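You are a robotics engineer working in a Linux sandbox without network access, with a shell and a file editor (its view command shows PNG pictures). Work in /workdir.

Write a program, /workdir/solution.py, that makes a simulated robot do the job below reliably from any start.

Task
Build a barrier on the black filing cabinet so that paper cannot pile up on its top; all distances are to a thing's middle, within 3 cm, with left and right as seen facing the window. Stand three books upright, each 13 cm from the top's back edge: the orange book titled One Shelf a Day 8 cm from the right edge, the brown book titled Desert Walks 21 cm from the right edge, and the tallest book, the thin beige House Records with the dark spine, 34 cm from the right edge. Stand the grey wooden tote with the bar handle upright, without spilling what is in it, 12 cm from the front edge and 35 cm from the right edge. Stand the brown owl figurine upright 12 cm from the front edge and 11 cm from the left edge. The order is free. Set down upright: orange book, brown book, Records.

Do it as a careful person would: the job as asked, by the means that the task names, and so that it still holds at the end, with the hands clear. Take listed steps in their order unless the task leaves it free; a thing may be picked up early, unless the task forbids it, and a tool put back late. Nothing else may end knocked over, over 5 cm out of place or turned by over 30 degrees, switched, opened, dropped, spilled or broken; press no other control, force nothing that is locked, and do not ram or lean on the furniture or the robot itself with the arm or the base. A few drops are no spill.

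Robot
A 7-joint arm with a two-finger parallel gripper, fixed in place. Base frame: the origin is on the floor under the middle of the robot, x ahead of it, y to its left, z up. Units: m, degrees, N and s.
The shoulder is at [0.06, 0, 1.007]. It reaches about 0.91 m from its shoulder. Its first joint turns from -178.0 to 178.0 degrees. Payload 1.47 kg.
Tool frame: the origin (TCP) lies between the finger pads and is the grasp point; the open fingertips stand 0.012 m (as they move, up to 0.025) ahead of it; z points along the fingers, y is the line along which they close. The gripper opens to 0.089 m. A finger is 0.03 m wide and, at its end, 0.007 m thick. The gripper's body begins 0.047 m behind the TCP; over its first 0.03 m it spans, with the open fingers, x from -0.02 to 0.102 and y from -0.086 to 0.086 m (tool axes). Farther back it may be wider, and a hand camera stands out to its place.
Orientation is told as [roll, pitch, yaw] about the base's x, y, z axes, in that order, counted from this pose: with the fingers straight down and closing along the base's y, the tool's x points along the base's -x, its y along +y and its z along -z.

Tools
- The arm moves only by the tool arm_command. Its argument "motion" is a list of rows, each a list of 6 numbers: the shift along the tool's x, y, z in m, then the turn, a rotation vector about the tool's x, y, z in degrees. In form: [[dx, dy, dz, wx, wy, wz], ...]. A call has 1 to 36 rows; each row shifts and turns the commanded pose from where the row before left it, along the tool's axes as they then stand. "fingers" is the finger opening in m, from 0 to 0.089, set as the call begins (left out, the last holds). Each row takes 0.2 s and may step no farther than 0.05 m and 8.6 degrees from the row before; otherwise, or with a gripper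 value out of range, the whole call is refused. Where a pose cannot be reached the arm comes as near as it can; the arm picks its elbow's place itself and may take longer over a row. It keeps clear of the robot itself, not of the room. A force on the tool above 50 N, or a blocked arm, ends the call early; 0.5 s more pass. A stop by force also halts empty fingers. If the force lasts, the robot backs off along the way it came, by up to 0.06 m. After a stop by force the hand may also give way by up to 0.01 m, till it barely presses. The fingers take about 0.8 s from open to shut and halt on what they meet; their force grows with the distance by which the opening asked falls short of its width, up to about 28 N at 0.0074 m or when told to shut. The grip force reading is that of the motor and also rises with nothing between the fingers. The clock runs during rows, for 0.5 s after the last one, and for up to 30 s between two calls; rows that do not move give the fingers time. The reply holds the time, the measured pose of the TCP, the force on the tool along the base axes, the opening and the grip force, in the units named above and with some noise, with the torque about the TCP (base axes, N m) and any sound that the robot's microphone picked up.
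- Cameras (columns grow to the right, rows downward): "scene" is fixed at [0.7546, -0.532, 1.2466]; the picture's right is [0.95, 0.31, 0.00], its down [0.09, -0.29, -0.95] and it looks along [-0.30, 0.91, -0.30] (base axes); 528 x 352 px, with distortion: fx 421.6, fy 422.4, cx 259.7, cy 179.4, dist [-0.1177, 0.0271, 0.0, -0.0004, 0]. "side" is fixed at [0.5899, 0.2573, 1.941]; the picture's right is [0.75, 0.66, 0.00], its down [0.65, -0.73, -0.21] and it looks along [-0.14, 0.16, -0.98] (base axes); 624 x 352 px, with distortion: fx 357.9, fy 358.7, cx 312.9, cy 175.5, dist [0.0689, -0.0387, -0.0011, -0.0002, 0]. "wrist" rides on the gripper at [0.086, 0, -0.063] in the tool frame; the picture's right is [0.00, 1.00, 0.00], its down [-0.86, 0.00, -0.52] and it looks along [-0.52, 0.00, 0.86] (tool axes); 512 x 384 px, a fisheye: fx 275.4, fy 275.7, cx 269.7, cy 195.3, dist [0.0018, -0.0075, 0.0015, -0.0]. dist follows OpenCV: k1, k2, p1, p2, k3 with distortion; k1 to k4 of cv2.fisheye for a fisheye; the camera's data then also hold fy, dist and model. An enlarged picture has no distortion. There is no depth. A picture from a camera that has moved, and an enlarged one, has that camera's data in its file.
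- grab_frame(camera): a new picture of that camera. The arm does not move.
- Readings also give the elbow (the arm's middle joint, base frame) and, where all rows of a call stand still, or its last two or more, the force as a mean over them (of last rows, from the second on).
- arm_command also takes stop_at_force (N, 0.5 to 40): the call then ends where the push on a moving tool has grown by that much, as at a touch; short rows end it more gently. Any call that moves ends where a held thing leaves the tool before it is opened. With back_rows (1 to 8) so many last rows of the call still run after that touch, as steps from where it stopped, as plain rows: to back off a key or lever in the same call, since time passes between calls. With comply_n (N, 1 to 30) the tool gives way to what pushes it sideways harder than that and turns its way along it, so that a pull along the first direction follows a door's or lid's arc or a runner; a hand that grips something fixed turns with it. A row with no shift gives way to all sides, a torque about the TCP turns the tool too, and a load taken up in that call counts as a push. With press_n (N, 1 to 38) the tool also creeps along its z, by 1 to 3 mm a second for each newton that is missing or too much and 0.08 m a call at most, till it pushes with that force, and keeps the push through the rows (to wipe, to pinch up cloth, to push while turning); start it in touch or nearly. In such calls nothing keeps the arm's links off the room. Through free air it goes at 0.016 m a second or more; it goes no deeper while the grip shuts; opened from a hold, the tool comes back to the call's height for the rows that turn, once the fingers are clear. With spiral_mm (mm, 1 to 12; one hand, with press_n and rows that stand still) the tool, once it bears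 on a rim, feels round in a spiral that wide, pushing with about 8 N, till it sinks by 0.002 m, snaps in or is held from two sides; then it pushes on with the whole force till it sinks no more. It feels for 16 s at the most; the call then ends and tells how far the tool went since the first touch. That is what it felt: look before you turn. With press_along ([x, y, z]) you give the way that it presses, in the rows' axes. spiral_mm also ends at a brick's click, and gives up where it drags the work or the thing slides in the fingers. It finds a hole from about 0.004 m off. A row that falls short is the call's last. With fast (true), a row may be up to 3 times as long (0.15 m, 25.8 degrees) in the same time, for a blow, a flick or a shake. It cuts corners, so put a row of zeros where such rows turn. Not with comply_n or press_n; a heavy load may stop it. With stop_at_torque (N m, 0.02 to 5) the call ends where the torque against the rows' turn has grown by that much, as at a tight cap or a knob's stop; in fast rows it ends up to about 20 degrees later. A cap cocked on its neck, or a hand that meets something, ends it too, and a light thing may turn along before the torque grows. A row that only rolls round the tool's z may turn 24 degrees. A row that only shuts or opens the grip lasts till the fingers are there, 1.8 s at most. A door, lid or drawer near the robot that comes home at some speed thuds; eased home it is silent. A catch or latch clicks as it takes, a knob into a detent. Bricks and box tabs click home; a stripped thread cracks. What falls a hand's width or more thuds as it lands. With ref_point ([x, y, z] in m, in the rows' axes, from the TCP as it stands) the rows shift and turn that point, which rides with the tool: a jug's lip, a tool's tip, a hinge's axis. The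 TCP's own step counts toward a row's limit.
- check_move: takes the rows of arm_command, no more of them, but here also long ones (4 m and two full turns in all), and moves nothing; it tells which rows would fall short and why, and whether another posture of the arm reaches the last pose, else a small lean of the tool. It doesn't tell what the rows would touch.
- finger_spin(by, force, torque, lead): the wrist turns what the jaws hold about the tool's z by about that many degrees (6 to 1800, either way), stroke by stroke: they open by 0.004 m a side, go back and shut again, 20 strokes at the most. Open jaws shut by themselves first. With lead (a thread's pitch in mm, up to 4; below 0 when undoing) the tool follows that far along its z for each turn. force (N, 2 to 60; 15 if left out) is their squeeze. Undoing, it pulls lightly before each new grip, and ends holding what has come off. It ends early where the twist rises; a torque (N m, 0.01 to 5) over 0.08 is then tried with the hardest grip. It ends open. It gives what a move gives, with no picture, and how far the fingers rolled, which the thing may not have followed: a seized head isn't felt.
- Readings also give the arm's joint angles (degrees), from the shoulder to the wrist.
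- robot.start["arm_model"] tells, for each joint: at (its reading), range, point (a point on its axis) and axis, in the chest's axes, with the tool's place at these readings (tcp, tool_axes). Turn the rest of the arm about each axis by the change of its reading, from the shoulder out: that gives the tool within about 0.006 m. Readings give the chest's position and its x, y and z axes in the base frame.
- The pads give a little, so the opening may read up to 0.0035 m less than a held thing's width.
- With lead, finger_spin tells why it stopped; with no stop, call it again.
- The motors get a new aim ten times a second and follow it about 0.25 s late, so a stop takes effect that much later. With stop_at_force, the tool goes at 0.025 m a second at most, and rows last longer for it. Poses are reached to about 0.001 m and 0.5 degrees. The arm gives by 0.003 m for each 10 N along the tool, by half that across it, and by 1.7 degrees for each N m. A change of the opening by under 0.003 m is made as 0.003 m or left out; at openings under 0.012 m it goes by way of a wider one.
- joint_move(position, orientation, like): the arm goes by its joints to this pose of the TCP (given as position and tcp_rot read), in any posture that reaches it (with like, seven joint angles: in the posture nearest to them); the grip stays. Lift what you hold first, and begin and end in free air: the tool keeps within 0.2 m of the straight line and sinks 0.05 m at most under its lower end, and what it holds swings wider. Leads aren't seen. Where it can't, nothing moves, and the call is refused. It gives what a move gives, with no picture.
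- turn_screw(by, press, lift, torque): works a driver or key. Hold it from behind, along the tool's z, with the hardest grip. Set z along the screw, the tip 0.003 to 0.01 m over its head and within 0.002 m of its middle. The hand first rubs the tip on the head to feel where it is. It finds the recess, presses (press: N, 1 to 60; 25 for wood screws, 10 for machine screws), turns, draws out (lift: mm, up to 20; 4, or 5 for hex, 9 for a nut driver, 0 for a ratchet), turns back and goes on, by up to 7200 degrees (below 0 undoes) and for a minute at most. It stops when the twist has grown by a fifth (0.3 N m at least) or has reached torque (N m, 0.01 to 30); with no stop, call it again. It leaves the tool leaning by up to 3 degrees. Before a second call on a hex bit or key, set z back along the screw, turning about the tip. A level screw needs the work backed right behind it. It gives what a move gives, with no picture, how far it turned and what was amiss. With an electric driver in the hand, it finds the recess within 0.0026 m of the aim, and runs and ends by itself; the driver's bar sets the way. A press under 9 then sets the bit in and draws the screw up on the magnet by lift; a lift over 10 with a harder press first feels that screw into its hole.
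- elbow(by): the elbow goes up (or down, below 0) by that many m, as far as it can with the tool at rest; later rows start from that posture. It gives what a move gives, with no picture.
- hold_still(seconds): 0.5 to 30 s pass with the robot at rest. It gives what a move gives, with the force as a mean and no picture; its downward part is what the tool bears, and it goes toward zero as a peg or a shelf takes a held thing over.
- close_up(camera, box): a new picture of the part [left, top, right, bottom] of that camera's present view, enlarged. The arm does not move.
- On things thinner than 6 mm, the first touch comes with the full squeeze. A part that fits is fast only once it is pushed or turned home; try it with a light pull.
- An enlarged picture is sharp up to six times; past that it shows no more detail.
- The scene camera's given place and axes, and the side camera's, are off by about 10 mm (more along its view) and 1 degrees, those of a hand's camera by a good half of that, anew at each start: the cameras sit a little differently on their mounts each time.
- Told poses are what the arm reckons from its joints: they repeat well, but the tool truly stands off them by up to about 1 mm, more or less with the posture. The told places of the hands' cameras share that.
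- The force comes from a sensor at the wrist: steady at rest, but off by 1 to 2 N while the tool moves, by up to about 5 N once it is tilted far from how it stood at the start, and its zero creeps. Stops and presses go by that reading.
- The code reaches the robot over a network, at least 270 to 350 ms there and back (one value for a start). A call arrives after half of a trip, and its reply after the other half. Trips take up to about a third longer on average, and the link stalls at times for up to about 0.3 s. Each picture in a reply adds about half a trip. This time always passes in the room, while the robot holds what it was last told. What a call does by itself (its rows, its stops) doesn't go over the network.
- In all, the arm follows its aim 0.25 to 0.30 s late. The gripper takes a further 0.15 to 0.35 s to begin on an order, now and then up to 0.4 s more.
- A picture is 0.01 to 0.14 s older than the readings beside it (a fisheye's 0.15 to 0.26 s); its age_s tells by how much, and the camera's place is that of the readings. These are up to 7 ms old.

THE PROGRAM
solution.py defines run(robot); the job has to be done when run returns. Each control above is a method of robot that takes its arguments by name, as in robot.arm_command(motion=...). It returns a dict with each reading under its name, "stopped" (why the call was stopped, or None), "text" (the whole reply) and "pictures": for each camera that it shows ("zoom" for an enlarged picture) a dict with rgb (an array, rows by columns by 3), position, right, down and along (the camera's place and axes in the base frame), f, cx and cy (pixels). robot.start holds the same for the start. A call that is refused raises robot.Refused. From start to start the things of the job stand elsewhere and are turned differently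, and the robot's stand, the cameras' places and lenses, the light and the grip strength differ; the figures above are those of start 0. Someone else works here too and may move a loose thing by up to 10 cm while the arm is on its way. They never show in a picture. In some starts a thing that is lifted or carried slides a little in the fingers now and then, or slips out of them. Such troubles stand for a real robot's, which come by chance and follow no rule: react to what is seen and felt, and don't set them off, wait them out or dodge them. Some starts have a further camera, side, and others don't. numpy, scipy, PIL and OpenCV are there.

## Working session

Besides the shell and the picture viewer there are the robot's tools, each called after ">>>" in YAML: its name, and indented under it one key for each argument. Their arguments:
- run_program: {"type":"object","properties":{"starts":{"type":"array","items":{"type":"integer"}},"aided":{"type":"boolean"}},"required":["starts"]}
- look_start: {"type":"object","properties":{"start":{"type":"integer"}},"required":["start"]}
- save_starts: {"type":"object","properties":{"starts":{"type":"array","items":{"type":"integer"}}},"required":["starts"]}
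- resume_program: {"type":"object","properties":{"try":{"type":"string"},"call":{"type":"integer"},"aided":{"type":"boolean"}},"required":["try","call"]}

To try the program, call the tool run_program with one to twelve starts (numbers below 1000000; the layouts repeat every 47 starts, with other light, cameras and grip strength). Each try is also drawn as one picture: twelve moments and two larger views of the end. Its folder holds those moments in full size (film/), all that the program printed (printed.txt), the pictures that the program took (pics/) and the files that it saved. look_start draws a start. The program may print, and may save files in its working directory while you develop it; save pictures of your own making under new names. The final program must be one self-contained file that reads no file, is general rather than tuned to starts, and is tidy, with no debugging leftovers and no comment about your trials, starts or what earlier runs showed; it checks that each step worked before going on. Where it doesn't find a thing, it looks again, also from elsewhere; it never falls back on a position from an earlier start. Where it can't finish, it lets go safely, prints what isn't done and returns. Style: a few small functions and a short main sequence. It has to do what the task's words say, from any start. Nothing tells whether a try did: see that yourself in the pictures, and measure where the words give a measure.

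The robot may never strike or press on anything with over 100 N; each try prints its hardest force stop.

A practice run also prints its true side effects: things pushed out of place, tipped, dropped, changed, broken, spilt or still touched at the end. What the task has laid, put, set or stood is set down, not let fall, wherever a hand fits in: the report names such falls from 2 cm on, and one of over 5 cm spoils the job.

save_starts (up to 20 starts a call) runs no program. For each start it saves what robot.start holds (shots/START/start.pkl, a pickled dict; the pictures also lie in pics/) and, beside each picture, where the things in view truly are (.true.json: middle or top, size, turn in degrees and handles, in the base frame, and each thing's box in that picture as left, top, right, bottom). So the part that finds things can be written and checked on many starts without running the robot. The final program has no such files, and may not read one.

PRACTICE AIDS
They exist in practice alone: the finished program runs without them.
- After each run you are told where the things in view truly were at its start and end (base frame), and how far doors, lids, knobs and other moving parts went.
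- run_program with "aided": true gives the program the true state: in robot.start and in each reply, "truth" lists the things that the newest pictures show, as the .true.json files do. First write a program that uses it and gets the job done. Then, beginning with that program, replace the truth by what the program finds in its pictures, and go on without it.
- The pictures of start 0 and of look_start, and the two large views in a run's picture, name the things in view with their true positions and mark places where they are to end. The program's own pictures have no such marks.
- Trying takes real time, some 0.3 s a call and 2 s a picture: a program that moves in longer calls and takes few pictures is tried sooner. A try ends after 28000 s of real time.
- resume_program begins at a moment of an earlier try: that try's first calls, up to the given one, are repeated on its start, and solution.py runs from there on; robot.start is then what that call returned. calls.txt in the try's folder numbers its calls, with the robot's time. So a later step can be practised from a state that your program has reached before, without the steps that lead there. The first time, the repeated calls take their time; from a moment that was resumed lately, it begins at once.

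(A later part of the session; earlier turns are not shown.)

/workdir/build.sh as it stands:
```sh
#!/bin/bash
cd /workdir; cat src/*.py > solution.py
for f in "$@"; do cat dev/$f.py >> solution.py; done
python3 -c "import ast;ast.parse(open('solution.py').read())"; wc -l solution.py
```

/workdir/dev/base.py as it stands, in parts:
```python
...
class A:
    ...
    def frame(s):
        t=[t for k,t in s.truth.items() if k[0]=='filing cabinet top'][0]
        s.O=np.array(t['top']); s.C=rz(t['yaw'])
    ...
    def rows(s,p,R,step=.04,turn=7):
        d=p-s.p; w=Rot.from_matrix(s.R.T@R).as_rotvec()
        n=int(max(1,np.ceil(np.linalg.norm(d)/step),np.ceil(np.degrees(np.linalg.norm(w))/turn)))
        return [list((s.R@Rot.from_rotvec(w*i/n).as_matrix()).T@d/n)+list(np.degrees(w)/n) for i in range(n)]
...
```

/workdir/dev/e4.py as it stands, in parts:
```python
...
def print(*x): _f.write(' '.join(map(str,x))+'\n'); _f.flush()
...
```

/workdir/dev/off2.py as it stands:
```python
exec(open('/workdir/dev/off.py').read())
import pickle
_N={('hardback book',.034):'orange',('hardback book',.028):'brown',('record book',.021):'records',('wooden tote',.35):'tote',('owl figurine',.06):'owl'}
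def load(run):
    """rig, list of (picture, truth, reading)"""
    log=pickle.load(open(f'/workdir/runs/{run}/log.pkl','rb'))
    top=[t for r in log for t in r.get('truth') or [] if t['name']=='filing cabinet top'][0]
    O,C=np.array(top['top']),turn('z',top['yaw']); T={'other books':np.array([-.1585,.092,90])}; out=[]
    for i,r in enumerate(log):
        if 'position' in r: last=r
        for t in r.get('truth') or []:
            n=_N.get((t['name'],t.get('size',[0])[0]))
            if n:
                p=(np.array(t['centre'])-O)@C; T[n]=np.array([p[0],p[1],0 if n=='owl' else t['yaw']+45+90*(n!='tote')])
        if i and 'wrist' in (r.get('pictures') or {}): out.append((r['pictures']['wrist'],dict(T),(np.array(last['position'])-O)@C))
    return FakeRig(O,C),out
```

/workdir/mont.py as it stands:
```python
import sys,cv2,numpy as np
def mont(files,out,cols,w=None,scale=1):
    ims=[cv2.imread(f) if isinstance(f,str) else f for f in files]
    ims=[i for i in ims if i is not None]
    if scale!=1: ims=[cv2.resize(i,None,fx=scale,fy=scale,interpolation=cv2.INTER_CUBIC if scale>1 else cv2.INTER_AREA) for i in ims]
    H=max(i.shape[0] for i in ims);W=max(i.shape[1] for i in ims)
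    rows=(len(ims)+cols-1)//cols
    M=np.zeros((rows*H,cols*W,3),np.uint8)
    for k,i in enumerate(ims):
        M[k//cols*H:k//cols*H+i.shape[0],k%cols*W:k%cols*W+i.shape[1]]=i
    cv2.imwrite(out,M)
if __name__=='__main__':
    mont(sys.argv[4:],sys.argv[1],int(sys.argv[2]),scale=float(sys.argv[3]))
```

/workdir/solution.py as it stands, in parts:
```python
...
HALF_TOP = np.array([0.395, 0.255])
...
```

```bash
cd /workdir && cat > src/a_head.py <<'EOF'
"""Build the barrier on the filing cabinet.

Places are (u, v, yaw) in the frame of the cabinet's top: u to the right, v toward the window,
z up from the top. Things are found with the hand's camera and carried just clear of the top,
round each other, so that whatever slips in the fingers lands upright.
"""
from collections import namedtuple
from itertools import combinations

import cv2
import numpy as np
from scipy import ndimage, optimize
from scipy.spatial.transform import Rotation

TOP_HEIGHT = 0.78
RIGHT, BACK = HALF_TOP = np.array([0.395, 0.255])

# A step brings a thing to within slack of a target; where the way is barred, another step clears it.
Step = namedtuple('Step', 'name target slack clearing')
OWL_ASIDE = Step('owl', (RIGHT - 0.06, 0.05 - BACK), 0.03, None)
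TOTE_TO_BACK = Step('tote', (0.2, 0.02), 0.06, OWL_ASIDE)
TOTE_TO_FRONT = Step('tote', (0.21, 0.09 - BACK), 0.04, None)
JOB = [
    Step('owl', (0.11 - RIGHT, 0.12 - BACK), 0.012, TOTE_TO_BACK),
    Step('orange book', (RIGHT - 0.08, BACK - 0.13), 0.012, TOTE_TO_FRONT),
    Step('brown book', (RIGHT - 0.21, BACK - 0.13), 0.012, TOTE_TO_FRONT),
    Step('record book', (RIGHT - 0.34, BACK - 0.13), 0.012, TOTE_TO_FRONT),
    Step('tote', (RIGHT - 0.35, 0.12 - BACK), 0.012, None),
]

# Colours as (log brightness, log red/green, log green/blue), each with its tolerance.
COLOURS = {
    'black': ((3.60, 0.00, -0.06), (0.45, 0.15, 0.13)),
    'pages': ((5.40, 0.03, 0.05), (0.30, 0.15, 0.15)),
    'orange': ((4.30, 1.15, 0.60), (0.70, 0.35, 0.45)),
    'brown': ((4.35, 0.50, 0.55), (0.70, 0.17, 0.28)),
    'spine': ((4.42, 0.00, -0.08), (0.25, 0.10, 0.09)),
    'beige': ((4.60, 0.16, 0.25), (0.45, 0.10, 0.12)),
    'wood': ((5.00, 0.05, 0.09), (0.27, 0.10, 0.10)),
    'owl': ((4.20, 0.32, 0.50), (0.65, 0.13, 0.22)),
}
# What shows of a thing from above: patches (offset, length, width) at a height, their colour, the
# colour and breadth of the rim round them, and the contrast between the two that is sure.
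Look = namedtuple('Look', 'patches height colour beside rim sure')
LOOKS = {
    'top': Look([(0, *2 * HALF_TOP)], 0, 'black', None, 0.008, 0.1),
    'tote': Look([(0, 0.35, 0.02), (-0.168, 0.014, 0.055), (0.168, 0.014, 0.055)], 0.343, 'wood', None, 0.008, 0.4),
    'record book': Look([(0, 0.255, 0.021)], 0.305, 'spine', 'beige', 0.008, 0.45),
    'brown book': Look([(0, 0.16, 0.022)], 0.241, 'pages', 'brown', 0.006, 0.68),
    'orange book': Look([(0, 0.16, 0.028)], 0.245, 'pages', 'orange', 0.006, 0.62),
    'other books': Look([(0, 0.16, 0.05)], 0.243, 'pages', None, 0.008, 0.45),
    'owl': Look([(0, 0.06, 0.06)], 0.05, 'owl', None, 0.012, 0.3),
}
# The room that a thing takes, as boxes (length, width, height).
BOXES = {
    'tote': [(0.35, 0.155, 0.18), (0.35, 0.115, 0.27), (0.35, 0.07, 0.35)],
    'record book': [(0.255, 0.021, 0.305)],
    'brown book': [(0.165, 0.028, 0.244)],
    'orange book': [(0.165, 0.034, 0.248)],
    'other books': [(0.165, 0.054, 0.246)],
    'owl': [(0.06, 0.06, 0.102)],
}
# How a thing is held: the height of the grasp, the fingers' opening round it, the width that they
# then read, its weight, and the ways (yaw, tilt) that the hand may stand to it.
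WIDE = 0.089
Grip = namedtuple('Grip', 'height opening width weight ways')
ON_BOOK = [(0, tilt) for tilt in (10, 20, 28, 36)]
GRIPS = {
    'tote': Grip(0.335, WIDE, 0.022, 13.3, [(yaw, tilt) for yaw in (0, 180) for tilt in (0, 15, 28)]),
    'record book': Grip(0.286, 0.06, 0.021, 8.3, ON_BOOK),
    'brown book': Grip(0.226, 0.06, 0.028, 6.2, ON_BOOK),
    'orange book': Grip(0.230, 0.06, 0.034, 7.5, ON_BOOK),
    'owl': Grip(0.058, WIDE, 0.060, 3.0, [(yaw, tilt) for yaw in range(0, 181, 45) for tilt in (-20, 0, 20)]),
}
# The hand as balls (x, y, z, radius) in the tool's frame.
HAND = [(0, y, -0.062, 0.015) for y in (-0.07, -0.035, 0, 0.035, 0.07)] + [
    (0.045, 0, -0.065, 0.018), (0.085, 0, -0.068, 0.02), (-0.03, 0, -0.11, 0.035),
    (0, 0, -0.1, 0.045), (0, 0, -0.15, 0.045), (0, 0, -0.2, 0.045), (0, 0, -0.247, 0.05)]
LIFT, FREE_HEIGHT = 0.014, 0.47
# Where the hand stands to look at the top: (u, v, z, yaw, tilt).
STATIONS = [(-0.26, -0.12, 0.52, 130, 31), (-0.09, -0.12, 0.55, 60, 31),
            (0.06, -0.12, 0.55, 120, 31), (0.22, -0.13, 0.52, 50, 31)]
MORE_STATIONS = [(0.2, -0.06, 0.49, 90, 40), (0.05, -0.08, 0.5, 90, 5), (-0.05, -0.2, 0.5, 90, 55)]


class Unfinished(Exception):
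    """The job can't go on."""


def turn(axis, degrees):
    return Rotation.from_euler(axis, degrees, degrees=True).as_matrix()


def unit(vectors):
    return vectors / np.linalg.norm(vectors, axis=-1, keepdims=True)


def heading(vector):
    return np.degrees(np.arctan2(vector[1], vector[0]))


def tool_axes(yaw, tilt=0):
    """Fingers down, with the camera's side toward yaw, and leaning that way by tilt."""
    return turn('z', yaw) @ np.diag([1.0, -1, -1]) @ turn('y', tilt)


def grid(centre, half, cell):
    u, v = (c + cell * np.arange(-round(h / cell), round(h / cell) + 1) for c, h in zip(centre, half))
    return np.dstack(np.meshgrid(u, v))


def outside(name, size, place, points, offset=0):
    """How far points lie outside a thing's outline; below 0 inside."""
    local = (points - place[:2]) @ turn('z', place[2])[:2, :2]
    if name == 'owl':
        return np.linalg.norm(local, axis=-1) - size[0] / 2
    return np.maximum(abs(local[..., 0] - offset) - size[0] / 2, abs(local[..., 1]) - size[1] / 2)


FLOOR_PLAN = grid((0, 0), HALF_TOP + 0.1, 0.005)
EOF
cat > src/b_see.py <<'EOF'


# ---------------------------------------------------------------- seeing

class View:
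    """A picture of the hand's camera, taken with the fingers wide open."""

    def __init__(self, rig, picture):
        self.rig, self.picture = rig, picture
        r, g, b = np.log(picture['rgb'].astype(np.float32) + 8).transpose(2, 0, 1)
        row, column = np.indices(r.shape)
        down, aside = row - picture['cy'], abs(column - picture['cx'])
        hand = (down > 33) & (aside > 85) & (aside < 135 + 0.75 * down) | (down > 165)
        clear = ~hand & (np.hypot(down, aside) < 280)
        self.tone = np.dstack([(r + g + b) / 3, r - g, g - b, clear]).astype(np.float32)

    def camera(self, mount):
        """Place and axes of the camera in the top's frame, corrected for how it sits on its mount."""
        axes = self.rig.axes.T @ np.array([self.picture[k] for k in ('right', 'down', 'along')]).T
        position = (self.picture['position'] - self.rig.origin) @ self.rig.axes
        return position + axes @ mount[:3], axes @ Rotation.from_rotvec(mount[3:]).as_matrix()

    def stretch(self, angle):
        return np.polyval([*self.picture['dist'][::-1], 1], angle ** 2)

    def pixels(self, points):
        position, axes = self.camera(self.rig.mount)
        ray, lens = (points - position) @ axes, self.picture
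        across = np.hypot(ray[..., :1], ray[..., 1:2]) + 1e-9
        angle = np.arctan2(across, ray[..., 2:])
        bent = ray[..., :2] / across * angle * self.stretch(angle)
        return bent * [lens['f'], lens['fy']] + [lens['cx'], lens['cy']]

    def features(self):
        """The rays to the picture's marked spots, in the camera's axes, and their descriptors."""
        grey, lens = np.uint8(np.clip(82 * (self.tone[..., 0] - 2.5), 0, 255)), self.picture
        mask = cv2.erode(np.uint8(self.tone[..., 3]), np.ones((9, 9)))
        spots, descriptors = cv2.SIFT_create(contrastThreshold=0.02).detectAndCompute(grey, mask)
        bent = (cv2.KeyPoint_convert(spots) - [lens['cx'], lens['cy']]) / [lens['f'], lens['fy']]
        angle = np.linalg.norm(bent, axis=1, keepdims=True)
        angle = angle / self.stretch(angle)
        return np.c_[unit(bent) * np.sin(angle), np.cos(angle)], descriptors

    def on_plane(self, points, height, things):
        """The colours at a grid of points at a height, and where neither hand nor things hide them."""
        pixels = self.pixels(np.dstack([points, np.full(points.shape[:2], height)])).astype(np.float32)
        tone = cv2.remap(self.tone, pixels, None, cv2.INTER_LINEAR)
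        clear, eye = np.uint8(tone[..., 3] > 0.99), self.camera(self.rig.mount)[0]
        for name, place in things.items():
            for length, width, top in BOXES[name]:
                if top > height + 0.02:
                    foot = cv2.boxPoints((tuple(place[:2]), (length, width), place[2]))
                    shadow = eye[:2] + (foot - eye[:2]) * (eye[2] - height) / max(eye[2] - top, 0.01)
                    corners = (np.r_[foot, shadow] - points[0, 0]) / (points[1, 1] - points[0, 0])
                    cv2.fillConvexPoly(clear, cv2.convexHull(corners.round().astype(np.int32)), 0)
        return tone[..., :3], clear


def find_mount(views):
    """The camera's shift and turn on its mount with which rays to the same spot meet best."""
    pairs, usual = [], np.array([0.008, 0.008, 0.015, 0.015, 0.015, 0.015])
    for (one, rays, marks), (two, rays2, marks2) in combinations([(v, *v.features()) for v in views], 2):
        same = [a for a, b in cv2.BFMatcher().knnMatch(marks, marks2, k=2) if a.distance < 0.7 * b.distance]
        pairs.append((one, two, rays[[m.queryIdx for m in same]], rays2[[m.trainIdx for m in same]]))

    def misfit(guess, tolerance):
        gaps = []
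        for one, two, rays, rays2 in pairs:
            (place, axes), (place2, axes2) = one.camera(guess * usual), two.camera(guess * usual)
            normal, normal2 = (np.cross(place2 - place, r) for r in (rays @ axes.T, rays2 @ axes2.T))
            gaps.extend((normal * (rays2 @ axes2.T)).sum(1) / np.sqrt((normal ** 2 + normal2 ** 2).sum(1)))
        return np.r_[np.divide(gaps, np.hypot(gaps, tolerance)), guess]

    guess = np.zeros(6)
    for tolerance in (0.015, 0.006, 0.003):
        guess = optimize.least_squares(misfit, guess, args=[tolerance]).x
    return guess * usual


def likeness(tone, colour):
    if colour is None:
        return 0
    mean, tolerance = np.float32(COLOURS[colour])
    return np.exp(-0.5 * (((tone - mean) / tolerance) ** 2).sum(-1))


def match(name, views, others, about, reach, swing, cell):
    """The place within reach and swing of another where a thing shows best, and its contrast there."""
    look = LOOKS[name]
    patch = grid((0, 0), [np.hypot(*look.patches[0][1:]) / 2 + look.rim] * 2, cell)
    points = grid(about[:2], reach + patch[-1, -1], cell)
    votes, count = 0, 0.2
    for view in views:
        tone, clear = view.on_plane(points, look.height, others)
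        votes = votes + clear * (likeness(tone, look.colour) - likeness(tone, look.beside) - 0.4)
        count = count + clear
    votes, border = np.float32(votes / count), len(patch) // 2
    middles = points[border:-border, border:-border]
    taken = sum(outside(n, BOXES[n][0], p, middles) < 0.005 for n, p in others.items())
    steps = int(np.radians(swing) * patch.max() / cell / 1.5) if name != 'owl' else 0
    best, edges = (None, -np.inf), (-2.5 * look.rim, 0, look.rim)
    for yaw in about[2] + swing * np.arange(-steps, steps + 1) / max(steps, 1):
        distance = np.min([outside(name, size, (0, 0, yaw), patch, offset) for offset, *size in look.patches], axis=0)
        inner, outer = np.diff([np.clip((edge - distance) / cell + 0.5, 0, 1) for edge in edges], axis=0)
        score = cv2.matchTemplate(votes, np.float32(inner / inner.sum() - outer / outer.sum()), cv2.TM_CCORR) - taken
        at = np.unravel_index(score.argmax(), score.shape)
        if score[at] > best[1]:
            best = (np.array([*middles[at], yaw]), score[at])
    return best


def find_things(rig, views, share):
    """Note the places of the things that show with a share of their sure contrast; name the rest."""
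    things = {n: p for n, p in rig.things.items() if n not in GRIPS}
    for name in [n for n in BOXES if n not in things]:
        place, _ = match(name, views, things, (0, 0, 45), HALF_TOP, 90, 0.003)
        place, contrast = match(name, views, things, place, 0.008, 3, 0.001)
        if contrast > share * LOOKS[name].sure:
            things[name] = place
    seen = [view.on_plane(FLOOR_PLAN, 0, things) for view in views]
    darkest = np.min([np.where(clear, tone[..., 0], np.inf) for tone, clear in seen], axis=0)
    pale = np.isfinite(darkest) & (darkest > 4.7) & (abs(FLOOR_PLAN) < HALF_TOP - 0.01).all(-1)
    rig.things, rig.clutter = things, ndimage.binary_opening(pale, np.ones((4, 4)))
    return [name for name in BOXES if name not in things]


def survey(rig):
    """Find the things anew; look from more places where one doesn't show well."""
    views = rig.look_from(STATIONS)
    if find_things(rig, views, 1):
        missing = find_things(rig, views + rig.look_from(MORE_STATIONS), 0.7)
        if missing:
            raise Unfinished('not seen standing on the cabinet: ' + ', '.join(missing))


def find_top(rig):
    """Look round from where the scene camera points till the top shows; the views taken."""
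    scene, foot = rig.robot.start['pictures']['scene'], rig.shoulder() * [1, 1, 0]
    eye, along = scene['position'] - rig.origin, np.array(scene['along'])
    ahead, views = heading(eye + along * (0.1 - eye[2]) / along[2] - foot), []
    about = foot + turn('z', ahead) @ [0.55, 0, ahead - 90]
    for aside in (12, 35):
        yaws = (ahead - aside, ahead + aside)
        views += rig.look_from([(*foot + turn('z', yaw) @ [0.38, 0, 0.58], yaw, 36) for yaw in yaws])
        place, contrast = match('top', views, {}, about, aside / 50, 20 + aside, 0.008)
        if contrast > LOOKS['top'].sure:
            rig.take_frame(place)
            return views
    raise Unfinished('the cabinet was not found')


def get_bearings(rig):
    """Find the top, how the camera sits on the hand, and the things."""
    rig.rise(FREE_HEIGHT - rig.pose()[0][2], 0.03, fingers=WIDE)
    views = find_top(rig) + rig.look_from(STATIONS + MORE_STATIONS)
    rig.mount = find_mount(views)
    for reach, swing, cell in ((0.3, 12, 0.008), (0.016, 2, 0.002)):
        rig.take_frame(match('top', views, {}, (0, 0, 0), reach, swing, cell)[0])
    if find_things(rig, views, 1):
        survey(rig)


def still_there(rig, name):
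    """Whether a close look shows the thing where it was found, and nowhere near that much better."""
    views, place = [rig.look()], rig.things[name]
    here = match(name, views, rig.others(name), place, 0.008, 2, 0.002)[1]
    near = match(name, views, rig.others(name), place, 0.06, 16, 0.002)[1]
    return here > max(0.8 * near, 0.4 * LOOKS[name].sure)
EOF
cat > src/c_plan.py <<'EOF'


# ---------------------------------------------------------------- planning

def room_map(things, clutter):
    """A function that tells how far points are from the things, the clutter and the wall."""
    cell, corner = 0.005, np.array([*FLOOR_PLAN[0, 0], 0])
    height = np.where(FLOOR_PLAN[..., 1] > BACK + 0.03, 1, 0.04 * clutter)
    for name, place in things.items():
        for box in BOXES[name]:
            height = np.maximum(height, box[2] * (outside(name, box, place, FLOOR_PLAN) < 0))
    free = height.T[..., None] <= np.arange(0, 0.45, cell)
    distance = (ndimage.distance_transform_edt(free) - 0.5) * cell
    return lambda points: ndimage.map_coordinates(
        distance, np.moveaxis((points - corner) / cell, -1, 0), order=1, mode='nearest')


def arm_room(room, shoulder, tcp, axes):
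    """The least margin that hand, wrist and forearm keep to the things and to the limits of reach."""
    finger = axes[:, 2]
    side = unit(np.cross(finger, (tcp - 0.247 * finger - shoulder) * [1, 1, 0]))
    wrist = tcp - 0.247 * finger + 0.076 * np.cross(finger, side)
    reach = np.linalg.norm(wrist - shoulder, axis=-1)
    back = unit(shoulder + [0, 0, 0.2] - wrist)
    balls = [(tcp + axes @ centre, radius) for *centre, radius in HAND]
    balls += [(wrist + a * back + b * side, 0.05) for a in (0, 0.07, 0.14) for b in (0, 0.06)]
    return np.min([0.642 - reach, reach - 0.2] + [room(centre) - radius for centre, radius in balls], axis=0)


def body_room(room, name, spots, yaws):
    """The margin that a carried thing keeps to the others and to the top's edge, by spot and yaw."""
    size = np.array(BOXES[name][0][:2])
    outline = grid((0, 0), size / 2 + 0.005, 0.002).reshape(-1, 2)
    outline = outline[abs(outside(name, size, np.zeros(3), outline)) <= 0.001]
    outline = outline[np.unique((outline / 0.015).round(), axis=0, return_index=True)[1]]
    feet = np.dstack([spots, np.full(spots.shape[:2], LIFT)])[:, :, None]
    margin = np.dstack([room(feet + outline @ turn('z', yaw).T[:2]).min(-1) for yaw in yaws])
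    return np.minimum(margin, (HALF_TOP - abs(spots)).min(-1, keepdims=True) - 0.015)


def approach(shoulder, grasp, axes):
    """The poses from which the hand comes down to a grasp: high above it, and just short of it."""
    near = grasp - 0.09 * axes[:, 2]
    out = (near - shoulder) * [1, 1, 0]
    leaning = Rotation.from_rotvec(np.radians(15) * np.cross(unit(out), [0, 0, 1])).as_matrix() @ axes
    high = shoulder + out * min(1, 0.42 / np.linalg.norm(out))
    return (np.r_[high[:2], FREE_HEIGHT], leaning), (near, leaning)


def can_reach(room, shoulder, grasp, axes):
    (high, leaning), (near, _) = approach(shoulder, grasp, axes)
    return min(arm_room(room, shoulder, np.linspace(high, near, 12), leaning).min(),
               arm_room(room, shoulder, grasp[None], axes).min()) > 0.003


def cheapest_way(cost, start, end_cost):
    """The cells from start to the best end on a lattice, and what that way costs."""
    steps = np.linalg.norm(np.indices((3, 3, 3)) - 1, axis=0)
    total, before = np.full(cost.shape, np.inf), None
    total[start] = 0
    while not np.array_equal(total, before):
        before = total
        total = np.minimum(total, cost + ndimage.grey_erosion(total, structure=-steps, mode='nearest'))
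    way = [np.unravel_index((total + end_cost).argmin(), cost.shape)]
    price, total = (total + end_cost).min(), np.pad(total, 1, constant_values=np.inf)
    while price < np.inf and way[-1] != start:
        around = total[tuple(slice(i, i + 3) for i in way[-1])] + np.where(steps > 0, steps, np.inf)
        way.append(tuple(np.add(way[-1], np.unravel_index(around.argmin(), (3, 3, 3))) - 1))
    return way[::-1], price


def plan(rig, step):
    """The hand's poses that carry a thing round the others to its target, or None."""
    place, grip, shoulder = rig.things[step.name], GRIPS[step.name], rig.shoulder()
    room = room_map(rig.others(step.name), rig.clutter)
    low = np.minimum(np.round((0.03 - HALF_TOP - place[:2]) / 0.01), 0).astype(int)
    high = np.maximum(np.round((HALF_TOP - 0.03 - place[:2]) / 0.01), 0).astype(int)
    spots = place[:2] + 0.01 * np.moveaxis(np.mgrid[low[0]:high[0] + 1, low[1]:high[1] + 1], 0, -1)
    yaws = place[2] + np.arange(-30, 31, 5) if step.name != 'owl' else np.zeros(1)
    tcps, start = np.dstack([spots, np.full(spots.shape[:2], grip.height)]), (*-low, len(yaws) // 2)
    body = body_room(room, step.name, spots, yaws)
    needed = np.clip(0.25 * np.linalg.norm(spots - place[:2], axis=-1), 0.002, 0.009)[..., None]
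    miss = np.linalg.norm(spots - step.target, axis=-1)[..., None] / step.slack
    askew = abs((yaws + 45) % 90 - 45)
    best, best_price = None, np.inf
    for yaw, tilt in grip.ways:
        axes = [tool_axes(y + yaw, tilt) for y in yaws]
        if can_reach(room, shoulder, tcps[start[:2]], axes[start[2]]):
            margin = np.minimum(body, np.dstack([arm_room(room, shoulder, tcps, a) for a in axes]))
            cost = np.where(margin > needed, (0.03 / np.maximum(margin, needed)) ** 2, np.inf)
            way, price = cheapest_way(cost, start, np.where(miss < 1, 50 * miss + askew + 3 * cost, np.inf))
            poses = [(tcps[i, j], axes[k]) for i, j, k in way]
            if price < best_price and can_reach(room, shoulder, *poses[-1]):
                best, best_price = poses, price
    return best
EOF
cat > src/d_act.py <<'EOF'


# ---------------------------------------------------------------- moving

class Rig:
    """The robot, read and moved in the top's frame, and what it last saw on the top."""

    def __init__(self, robot):
        self.robot, self.reading = robot, robot.start
        self.origin, self.axes, self.mount = np.array([0, 0, TOP_HEIGHT]), np.eye(3), np.zeros(6)
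        self.things, self.clutter = {}, None

    def take_frame(self, place):
        self.origin, self.axes = self.origin + self.axes @ [*place[:2], 0], self.axes @ turn('z', place[2])

    def others(self, name):
        return {n: place for n, place in self.things.items() if n != name}

    def shoulder(self):
        start = self.robot.start
        return (np.add(start['chest position'], start['arm_model']['point'][1]) - self.origin) @ self.axes

    def pose(self):
        axes = turn('xyz', self.reading['tcp_rot']) @ tool_axes(180)
        return (self.reading['position'] - self.origin) @ self.axes, self.axes.T @ axes

    def load(self):
        return -self.reading['force'][2]

    def fingers(self, opening):
        self.reading = self.robot.arm_command(motion=[[0] * 6], fingers=opening)

    def move(self, poses, step=0.03, **options):
        """Go straight from pose to pose; False if something stopped the hand."""
        (position, axes), rows = self.pose(), []
        for goal, goal_axes in poses:
            swing = Rotation.from_matrix(axes.T @ goal_axes).as_rotvec()
            n = int(max(np.linalg.norm(goal - position) / step, np.degrees(np.linalg.norm(swing)) / 6)) + 1
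            for i in range(n):
                shift = (goal - position) @ axes @ Rotation.from_rotvec(swing * i / n).as_matrix()
                rows.append((np.r_[shift, np.degrees(swing)] / n).tolist())
            position, axes = goal, goal_axes
        for first in range(0, len(rows), 36):
            self.reading = self.robot.arm_command(motion=rows[first:first + 36], **options)
            if self.reading['stopped']:
                return False
        return True

    def rise(self, by, step=0.004, **options):
        position, axes = self.pose()
        return self.move([(position + [0, 0, by], axes)], step, **options)

    def fly(self, position, axes):
        """Go through the free air above the things, ending with the elbow up."""
        target, turned = self.origin + self.axes @ position, self.axes @ axes
        out = heading(self.axes @ (position - self.shoulder()))
        twist = (out - heading(turned[:, 1]) - 270) % 360 - 180
        orientation = Rotation.from_matrix(turned @ tool_axes(180).T).as_euler('xyz', degrees=True)
        try:
            self.reading = self.robot.joint_move(
                position=target.tolist(), orientation=orientation.tolist(), like=[out, -20, 0, 90, 0, 90, twist])
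        except self.robot.Refused:
            self.move([(position, axes)])

    def look(self):
        return View(self, self.robot.grab_frame(camera='wrist')['pictures']['wrist'])

    def look_from(self, stations):
        views = []
        for *position, yaw, tilt in stations:
            self.fly(np.array(position), tool_axes(yaw, tilt))
            views.append(self.look())
        return views


def reach_round(rig, name, grasp, axes):
    """Bring the open fingers round a thing; a book too near its neighbour is first tipped aside."""
    grip, (_, thickness, height) = GRIPS[name], BOXES[name][-1]
    aside = np.zeros(3)
    if grip.ways is ON_BOOK:
        for sign in (-1, 1):
            face = (grasp + sign * thickness / 2 * axes[:, 1])[:2]
            gap = min(outside(n, box, place, face) for n, place in rig.others(name).items()
                      for box in BOXES[n] if box[2] > grip.height - 0.035)
            aside -= sign * max(0, (grip.opening - thickness) / 2 + 0.015 - gap) * axes[:, 1]
        rig.fingers(grip.opening)
    if aside.any():
        rig.move([(np.r_[grasp[:2], height + 0.032], axes)], 0.01)
        rig.move([(np.r_[grasp[:2], height + 0.008], axes)], 0.002, stop_at_force=2)
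        rig.rise(0.0015)
        rig.move([(np.r_[(grasp + aside)[:2], rig.pose()[0][2]], axes)], 0.003)
    return rig.move([(grasp + aside, axes)], 0.005, stop_at_force=8)


def carry(rig, name, poses):
    """Grip, carry along the poses for as long as the thing hangs free, and set it down."""
    grip, tare = GRIPS[name], rig.load()

    def borne():
        return (rig.load() - tare) / grip.weight

    rig.fingers(0)
    if abs(rig.reading['opening'] - grip.width) > 0.006:
        return
    try:
        rig.rise(LIFT)
        ahead = [(tcp + [0, 0, LIFT], axes) for tcp, axes in poses]
        ahead = ahead[np.argmin([np.linalg.norm(tcp - rig.pose()[0]) for tcp, _ in ahead[:-1]]) + 1:]
        while ahead and borne() > 0.7 and rig.move(ahead[:12], stop_at_force=min(4, 0.75 * grip.weight)):
            ahead = ahead[12:]
        if borne() <= 0.7:
            rig.rise(LIFT)  # a thing that has slid down onto the top hangs straight again
    finally:
        if borne() > 0.3:
            rig.rise(grip.height - rig.pose()[0][2], 0.002, stop_at_force=0.5 * grip.weight)
        for _ in range(10):
            if borne() > 0.3 and rig.pose()[0][2] > grip.height - 0.005:
                rig.rise(-0.002)


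def withdraw(rig, opening):
    rig.fingers(opening)
    high, near = approach(rig.shoulder(), *rig.pose())
    rig.move([near], 0.015)
    rig.move([high], fingers=WIDE)
EOF
cat > src/e_main.py <<'EOF'


# ---------------------------------------------------------------- the job

def is_done(rig, step):
    return step.name in rig.things and np.linalg.norm(rig.things[step.name][:2] - step.target) < step.slack + 0.005


def shift(rig, name, poses):
    """Go down to a thing and, if it still stands there, carry it along the poses."""
    high, near = approach(rig.shoulder(), *poses[0])
    rig.fly(*high)
    if not (rig.move([near]) and still_there(rig, name)):
        rig.move([high])
        return
    try:
        if reach_round(rig, name, *poses[0]):
            carry(rig, name, poses)
    finally:
        withdraw(rig, GRIPS[name].opening)


def do(rig, step):
    """Work at a step till the thing is seen at its target; whether it is."""
    for _ in range(12):
        if is_done(rig, step):
            return True
        poses = plan(rig, step)
        if poses:
            shift(rig, step.name, poses)
            survey(rig)
        elif not step.clearing or is_done(rig, step.clearing) or not do(rig, step.clearing):
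            break
    return is_done(rig, step)


def run(robot):
    rig = Rig(robot)
    try:
        get_bearings(rig)
        for step in JOB + JOB:
            do(rig, step)
    except (Unfinished, robot.Refused) as trouble:
        print('Stopped:', trouble)
    left = [step.name for step in JOB if not is_done(rig, step)]
    print('Not in place: ' + ', '.join(left) if left else 'The barrier stands.')
EOF
cat > dev/off.py <<'EOF'
import sys,os,time,pickle; sys.path.insert(0,'/workdir')
from mont import mont
for f in sorted(os.listdir('/workdir/src')): exec(open(f'/workdir/src/{f}').read())
np.set_printoptions(precision=1,suppress=True,linewidth=200)
class FakeRig(Rig):
    def __init__(s,O,C): s.origin,s.axes,s.mount,s.things=O,C,np.zeros(6),{}
def err(p,t): return np.array([(p[0]-t[0])*1000,(p[1]-t[1])*1000,(p[2]-t[2]+90)%180-90])
def placed(place, points): return np.asarray(points) @ turn('z', place[2]).T + [place[0], place[1], 0]
EOF
sed -i "s/:'orange'/:'orange book'/; s/:'brown'/:'brown book'/; s/:'records'/:'record book'/" dev/off2.py
cat > dev/c7.py <<'EOF'
exec(open('/workdir/dev/off2.py').read())
M=pickle.load(open('/workdir/dev/mounts.pkl','rb')); ims=[]
_m=match; S=[]
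def match(*a):
    r=_m(*a); S.append((a[0],*r)); return r
def test(tag,rig,views,T):
    S.clear(); t0=time.time(); miss=find_things(rig,views,1)
    print(f'{tag:3s}',*[f'{n[:3]} {sc:.2f} {str(err(p,T[n]).round().astype(int)):13s}' for n,p,sc in S[1::2]],miss,'%.1fs'%(time.time()-t0),flush=True)
    ims.append(cv2.cvtColor(np.uint8(rig.clutter*200+50*(abs(FLOOR_PLAN)<HALF_TOP).all(-1))[::-1],cv2.COLOR_GRAY2BGR))
for run in list(M):
    rig,w=load(run); rig.mount=M[run]
    test(run[9:],rig,[View(rig,p) for p,_,_ in w],w[4][1])
rig,w=load('009_start13'); rig.mount=pickle.load(open('/workdir/dev/m13.pkl','rb'))
for i in (4,19,24,44,59,69,74,89,94): test(str(i),rig,[View(rig,p) for p,_,_ in w[i-3:i+1]],w[i][1])
mont(ims,'/workdir/v/o.png',5)
for i in range(5,len(w),5):
    T=w[i][1]; n=min(GRIPS,key=lambda n:np.linalg.norm(T[n][:2]-w[i][2][:2])+abs(GRIPS[n].height+.08-w[i][2][2])); rig.look=lambda:View(rig,w[i][0]); s=f'{i} {n:12s}'
    for d in ([0,0,0],[.03,0,0],[0,.03,0],[-.03,0,0],[0,-.03,0]):
        rig.things=dict(T); rig.things[n]=T[n]+d; S.clear(); ok=still_there(rig,n); s+=f' | {ok!s:5} {S[0][2]:.2f} {S[1][2]:.2f}'
        if not any(d): s+=f' {err(S[1][1],T[n])}'
    print(s)
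EOF
python3 dev/c7.py
```

```text
1   tot 0.48 [0 1 0]       rec 0.74 [2 2 0]       bro 0.79 [0 0 0]       ora 0.82 [1 1 0]       oth 0.57 [2 0 0]       owl 0.39 [ 4 -1 45]    [] 2.4s
3   tot 0.51 [-1  1  0]    rec 0.74 [ 2 -1  0]    bro 0.85 [-1 -3  0]    ora 0.89 [ 0 -2  0]    oth 0.61 [-1 -3  1]    owl 0.36 [ 0 -2 45]    [] 2.4s
7   tot 0.48 [0 2 0]       rec 0.55 [1 1 0]       bro 0.82 [0 0 0]       ora 0.89 [0 1 0]       oth 0.57 [-1  0  1]    owl 0.51 [-1 -1 45]    [] 2.3s
11  tot 0.49 [-3  2  0]    rec 0.71 [1 2 0]       bro 0.87 [-1  0  0]    ora 0.88 [-1  0  0]    oth 0.59 [-1 -1  0]    owl 0.47 [ 1 -1 45]    [] 2.5s
19  tot 0.52 [-1  2  0]    rec 0.76 [1 2 0]       bro 0.94 [0 0 0]       ora 0.92 [0 0 0]       oth 0.61 [-1  0  0]    owl 0.46 [ 1 -3 45]    [] 2.5s
23  tot 0.52 [-1  1  0]    rec 0.65 [-1  0  0]    bro 0.94 [-2 -1  0]    ora 0.96 [-2 -1  0]    oth 0.62 [-3 -2  1]    owl 0.41 [ 0 -1 45]    [] 2.4s
25  tot 0.51 [-1  5  1]    rec 0.70 [2 4 0]       bro 0.88 [-1  2  0]    ora 0.89 [-1  2  0]    oth 0.59 [-1  2  1]    owl 0.49 [ 0  1 45]    [] 2.2s
28  tot 0.49 [-1  2  1]    rec 0.59 [2 1 0]       bro 0.86 [-1 -1  0]    ora 0.85 [ 0 -1  0]    oth 0.56 [-2 -1  1]    owl 0.55 [-1 -1 45]    [] 1.7s
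33  tot 0.43 [1 2 0]       rec 0.45 [ 3  2 -1]    bro 0.82 [ 1 -1  0]    ora 0.85 [ 2 -1  0]    oth 0.53 [-1 -1  1]    owl 0.39 [-6 -4 45]    ['record book'] 1.8s
36  tot 0.54 [0 3 0]       rec 0.79 [1 3 0]       bro 0.84 [0 1 0]       ora 0.87 [1 1 0]       oth 0.61 [-1  1  0]    owl 0.51 [ 0  0 45]    [] 1.8s
4   tot 0.53 [0 2 0]       rec 0.79 [0 1 0]       bro 0.79 [-1  1  0]    ora 0.87 [-1  1  0]    oth 0.59 [-2  0  0]    owl 0.36 [ 2  1 45]    [] 1.3s
19  tot 0.55 [-3  1  0]    rec 0.75 [0 1 0]       bro 0.79 [-1  1  0]    ora 0.86 [-1  1  0]    owl 0.38 [ 3 -5 45]    [] 1.3s
24  tot 0.39 [0 1 0]       rec 0.79 [0 1 0]       bro 0.76 [-1  1  0]    ora 0.83 [0 1 0]       owl 0.39 [ 4 -4 45]    ['tote'] 1.3s
44  tot 0.37 [0 1 0]       rec 0.81 [0 1 0]       bro 0.73 [-1  1  0]    ora 0.82 [0 1 0]       owl 0.41 [-6 -2 45]    ['tote'] 1.3s
59  tot 0.54 [0 0 0]       rec 0.75 [0 1 0]       bro 0.78 [-1  1  0]    ora 0.87 [0 1 0]       owl 0.42 [-3 -1 45]    [] 1.7s
69  tot 0.49 [0 2 0]       rec 0.70 [1 1 0]       bro 0.90 [0 1 0]       ora 0.87 [ 0  1 -1]    owl 0.40 [-2 -1 45]    [] 1.6s
74  tot 0.49 [1 2 0]       rec 0.78 [0 1 0]       bro 0.94 [0 1 0]       ora 0.78 [1 1 0]       owl 0.40 [-4 -2 45]    [] 2.1s
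89  tot 0.50 [0 2 0]       rec 0.76 [0 2 0]       bro 0.96 [0 0 0]       ora 0.80 [0 1 0]       owl 0.42 [-1 -1 45]    [] 2.0s
94  tot 0.56 [-2  1  0]    rec 0.73 [0 2 0]       bro 0.96 [0 0 0]       ora 0.81 [1 0 0]       owl 0.51 [-2 -2 45]    [] 2.2s
5 owl          | False 0.26 0.36 [-28.  -4.   0.] | False 0.09 0.36 | False 0.12 0.36 | True  0.36 0.36 | False 0.05 0.36
10 owl          | False 0.26 0.41 [-30.  -4.   0.] | False 0.08 0.41 | False 0.10 0.41 | True  0.41 0.41 | False 0.09 0.41
15 tote         | True  0.35 0.36 [-18.   2.   0.] | True  0.31 0.36 | False -0.02 0.36 | True  0.36 0.36 | False -0.01 0.36
20 tote         | True  0.33 0.35 [-20.   0.   0.] | True  0.31 0.35 | False -0.02 0.35 | True  0.35 0.35 | False -0.02 0.35
25 owl          | True  0.50 0.50 [-6. -8.  0.] | False 0.14 0.50 | False 0.09 0.50 | False 0.21 0.50 | False 0.27 0.50
30 owl          | True  0.52 0.52 [ 4. -6.  0.] | False 0.24 0.52 | False 0.07 0.52 | False 0.12 0.52 | False 0.27 0.52
35 tote         | True  0.29 0.32 [-18.   -8.   -0.9] | False 0.25 0.32 | False 0.02 0.32 | True  0.30 0.32 | False -0.01 0.32
40 tote         | True  0.30 0.34 [-20.   -8.   -0.9] | False 0.26 0.34 | False 0.02 0.34 | True  0.33 0.34 | False -0.01 0.34
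45 tote         | True  0.30 0.32 [-22.  -8.   0.] | False 0.25 0.32 | False 0.02 0.32 | True  0.32 0.32 | False -0.01 0.32
50 tote         | True  0.29 0.32 [-20.  -8.   0.] | False 0.25 0.32 | False 0.01 0.32 | True  0.31 0.32 | False -0.00 0.32
55 tote         | True  0.33 0.36 [-18.  -6.   0.] | False 0.28 0.36 | False 0.00 0.36 | True  0.34 0.36 | False -0.01 0.36
60 tote         | True  0.38 0.40 [-20.   0.   0.] | True  0.35 0.40 | False 0.01 0.40 | True  0.40 0.40 | False 0.02 0.40
65 orange book  | True  0.83 0.83 [0. 0. 0.] | False 0.01 0.83 | False 0.64 0.83 | False -0.41 0.83 | True  0.67 0.83
70 orange book  | True  0.81 0.81 [0. 0. 0.] | False 0.01 0.81 | False 0.62 0.81 | False 0.02 0.81 | False 0.65 0.81
75 brown book   | True  0.78 0.78 [ 0. -2.  0.] | False 0.06 0.78 | False 0.61 0.78 | False 0.06 0.78 | False 0.62 0.78
80 record book  | True  0.58 0.58 [  0. -14.   0.] | False -0.06 0.58 | True  0.58 0.58 | False -0.05 0.58 | True  0.58 0.58
85 record book  | True  0.63 0.63 [  0. -12.   0.] | False -0.99 0.63 | True  0.63 0.63 | False -0.05 0.63 | True  0.61 0.63
90 tote         | True  0.38 0.40 [-20.   0.   0.] | True  0.35 0.40 | False 0.01 0.40 | True  0.40 0.40 | False 0.03 0.40
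```

View /workdir/v/o.png

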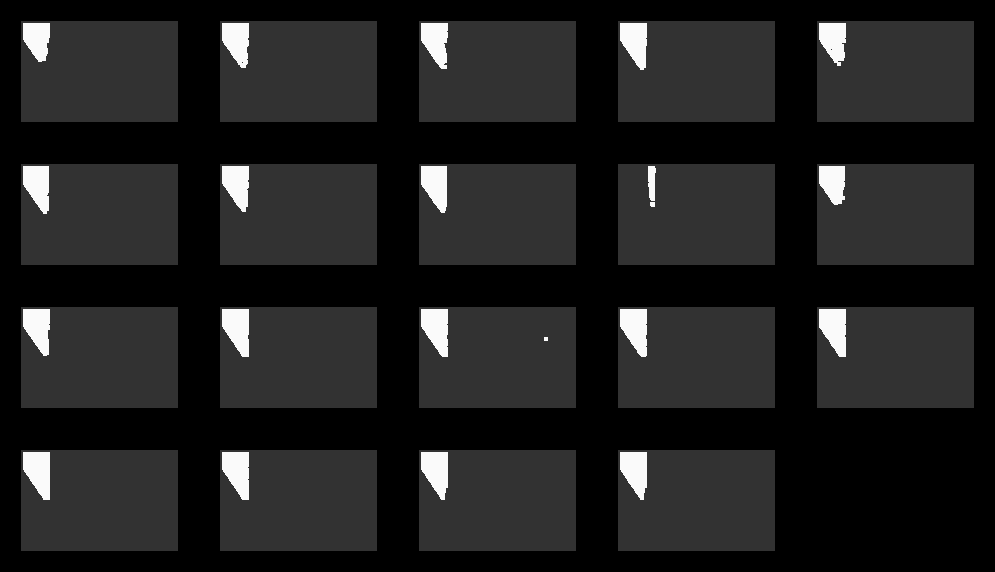

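```bash
cd /workdir && sed -i "s/'spine': ((4.42, 0.00, -0.08), (0.25, 0.10, 0.09))/'spine': ((4.47, -0.01, -0.10), (0.28, 0.10, 0.09))/" src/a_head.py && cat > dev/c12.py <<'EOF'
exec(open('/workdir/dev/off2.py').read())
M=pickle.load(open('/workdir/dev/mounts.pkl','rb'))
sets=[]
for run in list(M):
    rig,w=load(run); rig.mount=M[run]
    sets.append((run[9:],[View(rig,p) for p,_,_ in w[1:5]],w[4][1]))
rig,w=load('009_start13'); rig.mount=pickle.load(open('/workdir/dev/m13.pkl','rb'))
for i in (4,9,19,24,29,44,74,94): sets.append((str(i),[View(rig,p) for p,_,_ in w[i-3:i+1]],w[i][1]))
for i in (5,10,25,30): sets.append((str(i),[View(rig,w[i][0])],w[i][1]))
for h,d in [(.05,.06),(.06,.06),(.07,.056),(.075,.054),(.08,.052)]:
    LOOKS['owl']=LOOKS['owl']._replace(patches=[(0,d,d)],height=h); E=[];S=[]
    for _,views,T in sets:
        p,sc=match('owl',views,{n:q for n,q in T.items() if n!='owl'},T['owl'],.04,0,.001); E.append(np.linalg.norm(err(p,T['owl'])[:2]));S.append(sc)
    print(h,d,np.round(E).astype(int),(np.array(S)*100).astype(int))
EOF
python3 dev/c12.py; grep -n -B6 -A3 'owl' runs/007_start7/printed.txt | cut -c1-150 | head -60
```

```text
0.05 0.06 [ 4  1  1  1  2  1  1  2  2  1  3  1  5  6  7  5  4  3 29 30 10  9] [40 41 47 48 47 42 47 53 41 52 36 42 37 39 47 40 40 50 36 40 50 51]
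0.06 0.06 [ 3  2  1  0  1  1  2  1  3  1  2  0  8  7  5  8  7  3 22 23  6  6] [43 42 50 50 51 44 51 55 39 54 36 45 42 43 53 46 46 53 39 42 57 60]
0.07 0.056 [ 2  3  2  1  0  1  3  2  6  1  7  2  4  4  5  5  5  2 14 15  5  4] [44 41 50 50 50 46 50 55 36 53 35 46 45 45 54 51 51 53 39 43 57 60]
0.075 0.054 [ 3  2  3  1  1  1  3  2  5  1 10  2  3  3  4  5  4  2 11 11  4  3] [44 41 49 50 49 46 50 54 34 52 34 47 46 46 54 52 52 51 39 43 57 60]
0.08 0.052 [2 3 3 1 1 1 4 2 4 2 2 2 2 2 3 4 4 3 7 8 2 3] [44 41 48 49 49 46 49 53 34 51 34 46 47 46 54 53 53 49 39 43 57 60]
```

```bash
cd /workdir && sed -i "s/Look(\[(0, 0.06, 0.06)\], 0.05, 'owl'/Look([(0, 0.052, 0.052)], 0.08, 'owl'/" src/a_head.py && sed -i "s/place, 0.008, 2, 0.002)\[1\]/place, 0.01, 2, 0.002)[1]/" src/b_see.py && cat > dev/hook.py <<'EOF'


# ---- development harness
import pickle as _pickle, time as _time
_out = open('out.txt', 'w'); _log = []; _truth = {}; _t0 = _time.time()
np.set_printoptions(precision=3, suppress=True, linewidth=200)
def say(*x): _out.write(' '.join(map(str, x)) + '\n'); _out.flush()
_NAMES={('hardback book',.034):'orange book',('hardback book',.028):'brown book',('hardback book',.03):'grey1',('hardback book',.022):'grey2',('record book',.021):'record book',('wooden tote',.35):'tote',('owl figurine',.06):'owl',('granite wedge',.144):'wedge'}
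_frame = []
def _note(r):
    for t in r.get('truth') or []:
        if t['name'] == 'filing cabinet top' and not _frame: _frame.extend([np.array(t['top']), turn('z', t['yaw'])])
    for t in r.get('truth') or []:
        n = _NAMES.get((t['name'], t.get('size', [0])[0]))
        if n and _frame:
            p = (np.array(t['centre']) - _frame[0]) @ _frame[1]
            new = np.array([p[0], p[1], t['yaw'] + 45, p[2], t['tilt']])
            if n not in _truth or abs(new - _truth[n])[[0, 1, 3]].max() > .0025 or new[4] != _truth[n][4]: say('    *', n, new)
            _truth[n] = new
class _Spy:
    def __init__(s, robot): s._r = robot; s.start = robot.start; s.Refused = robot.Refused; s.rig = None; _note(robot.start); _log.append(robot.start)
    def __getattr__(s, name):
        def call(**kw):
            try: r = getattr(s._r, name)(**kw)
            except s.Refused as e:
                say('REFUSED', name, e); raise
            r['call'] = (name, kw); r['rig'] = (s.rig.origin, s.rig.axes, s.rig.mount, dict(s.rig.things)); _log.append(r); _note(r)
            if 'position' in r:
                o, c = (s.rig.origin, s.rig.axes)
                extra = [l for l in r['text'].split('\n') if l.split(':')[0] not in r]
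                say(len(_log) - 1, name[:3], len(kw.get('motion', [])), {k[:4]: round(v, 3) for k, v in kw.items() if k in ('fingers', 'stop_at_force')} or '', ((r['position'] - o) @ c * 1000).round().astype(int), 'F', (np.array(r['force']) @ c).round(1), 'T', (np.array(r['ft_torque']) @ c).round(2), r['opening'], r['grasp_force'], np.round(r['joint angles']).astype(int) if name == 'joint_move' else '', r['clock'], 'w%.0f' % (_time.time() - _t0), (r['stopped'] or '')[:60], extra or '')
            return r
        return call
_Rig = Rig
class Rig(_Rig):
    def __init__(s, robot): robot.rig = s; super().__init__(robot)
    def take_frame(s, place):
        super().take_frame(place); say('FRAME', s.origin, round(heading(s.axes[:, 0]), 1), 'mount', s.mount * 1000, 'true', _frame[:1])
_match = match; _S = []
def match(*a):
    r = _match(*a); _S.append((a[0], *r))
    if a[0] == 'top': say('TOP', r)
    return r
_find_things = find_things
def find_things(rig, views, share):
    _S.clear(); r = _find_things(rig, views, share)
    say('SEEN', *[f'{n[:3]} {sc:.2f} {(p * [1000, 1000, 1]).round().astype(int)}' + (f' e{np.linalg.norm(((rig.origin + rig.axes @ [*p[:2], 0] - _frame[0]) @ _frame[1])[:2] - _truth[n][:2]) * 1000:.0f}' if n in _truth else '') for n, p, sc in _S[1::2]], r or '', rig.clutter.sum())
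    return r
_still_there = still_there
def still_there(rig, name):
    _S.clear(); r = _still_there(rig, name); say('LASTLOOK', name, r, '%.2f %.2f' % (_S[0][2], _S[1][2]), ((_S[1][1] - rig.things[name]) * [1000, 1000, 1]).round()); return r
_plan = plan
def plan(rig, step):
    t = _time.time(); r = _plan(rig, step)
    say('PLAN', step.name, np.round(step.target, 3), r and (len(r), r[-1][0], 'yaw', round(heading(r[0][1][:, 1]) + 90), round(heading(r[-1][1][:, 1]) + 90), 'tilt', round(np.degrees(np.arccos(-r[0][1][2, 2])))), '%.1fs' % (_time.time() - t)); return r
_run = run
def run(robot):
    try: _run(_Spy(robot))
    finally: _pickle.dump(_log, open('log.pkl', 'wb'))
EOF
./build.sh hook
```

```text
613 solution.py
```

>>> run_program:
  starts: [7,11]
  aided: true

```text
start 7: the program ran to its end; ended at 1844 s after 832 calls; force stops 0; side effects: none; picture: runs/011_start7/film.png
truly, at the start (base frame, m): hardback book middle [0.483, 0.478, 0.904], turned -45.0 degrees; filing cabinet top top [0.449, 0.386, 0.78], turned -45.0 degrees; hardback book middle [0.462, 0.503, 0.902], turned -45.0 degrees; record book middle [0.357, 0.623, 0.932], turned -45.0 degrees; wooden tote middle [0.249, 0.405, 0.955], turned -53.0 degrees; owl figurine middle [0.404, 0.18, 0.831], turned 55.0 degrees; hang tag middle [0.329, 0.3, 1.08], turned to 0.0 degrees (shut -80.0, open 80.0); wooden ball middle [0.299, 0.374, 0.837], turned -15.0 degrees; hardback book middle [0.41, 0.555, 0.903], turned -45.0 degrees; hardback book middle [0.391, 0.575, 0.903], turned -45.0 degrees; glass float ball middle [0.233, 0.461, 0.837], turned -15.0 degrees
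truly, at the end (base frame, m): hardback book middle [0.481, 0.479, 0.904], turned -45.0 degrees; filing cabinet top top [0.449, 0.386, 0.78], turned -45.0 degrees; hardback book middle [0.462, 0.504, 0.902], turned -45.0 degrees; record book middle [0.569, 0.439, 0.932], turned -45.0 degrees; wooden tote middle [0.386, 0.255, 0.955], turned -42.0 degrees; owl figurine middle [0.148, 0.491, 0.831], turned 55.0 degrees
truly, parts that move: hang tag turns from -80 (shut) to 80 (open) degrees: 0 at the start, -1.2 to 0.5 on the way, -0 at the end; upper file drawer slides from 0 (shut) to 360 (open) mm: 0 at the start, 0 to 0 on the way, 0 at the end; fourth blind slat turns from 0 (shut) to 85 (open) degrees: 0 at the start, 0 to 0 on the way, 0 at the end; fifth blind slat turns from 0 (shut) to 85 (open) degrees: 0 at the start, 0 to 0 on the way, 0 at the end; third blind slat turns from 0 (shut) to 85 (open) degrees: 0 at the start, 0 to 0 on the way, 0 at the end; sixth blind slat turns from 0 (shut) to 85 (open) degrees: 0 at the start, 0 to 0 on the way, 0 at the end; second blind slat turns from 0 (shut) to 85 (open) degrees: 0 at the start, 0 to 0 on the way, 0 at the end; first blind slat turns from 0 (shut) to 85 (open) degrees: 0 at the start, 0 to 0 on the way, 0 at the end
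Not in place: orange book, brown book

start 11: the program ran to its end; ended at 727 s after 313 calls; force stops 0; side effects: none; picture: runs/011_start11/film.png
truly, at the start (base frame, m): hardback book middle [0.448, 0.584, 0.904], turned -45.0 degrees; filing cabinet top top [0.413, 0.492, 0.78], turned -45.0 degrees; hardback book middle [0.427, 0.609, 0.902], turned -45.0 degrees; record book middle [0.321, 0.729, 0.932], turned -45.0 degrees; wooden tote middle [0.214, 0.511, 0.955], turned -53.0 degrees; owl figurine middle [0.454, 0.27, 0.831], turned -77.0 degrees; hang tag middle [0.294, 0.406, 1.08], turned to 0.0 degrees (shut -80.0, open 80.0)
truly, at the end (base frame, m): hardback book middle [0.718, 0.361, 0.904], turned -55.0 degrees; filing cabinet top top [0.413, 0.492, 0.78], turned -45.0 degrees; hardback book middle [0.635, 0.45, 0.902], turned -46.0 degrees; record book middle [0.541, 0.538, 0.932], turned -45.0 degrees; wooden tote middle [0.351, 0.361, 0.955], turned -47.0 degrees; owl figurine middle [0.118, 0.598, 0.831], turned -82.0 degrees; hang tag middle [0.441, 0.264, 1.08], turned to 0.6 degrees (shut -80.0, open 80.0)
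truly, parts that move: hang tag turns from -80 (shut) to 80 (open) degrees: 0 at the start, -1 to 1.6 on the way, 0.6 at the end; upper file drawer slides from 0 (shut) to 360 (open) mm: 0 at the start, 0 to 0 on the way, 0 at the end; fourth blind slat turns from 0 (shut) to 85 (open) degrees: 0 at the start, 0 to 0 on the way, 0 at the end; fifth blind slat turns from 0 (shut) to 85 (open) degrees: 0 at the start, 0 to 0 on the way, 0 at the end; third blind slat turns from 0 (shut) to 85 (open) degrees: 0 at the start, 0 to 0 on the way, 0 at the end; sixth blind slat turns from 0 (shut) to 85 (open) degrees: 0 at the start, 0 to 0 on the way, 0 at the end; second blind slat turns from 0 (shut) to 85 (open) degrees: 0 at the start, 0 to 0 on the way, 0 at the end; first blind slat turns from 0 (shut) to 85 (open) degrees: 0 at the start, 0 to 0 on the way, 0 at the end
The barrier stands.
```

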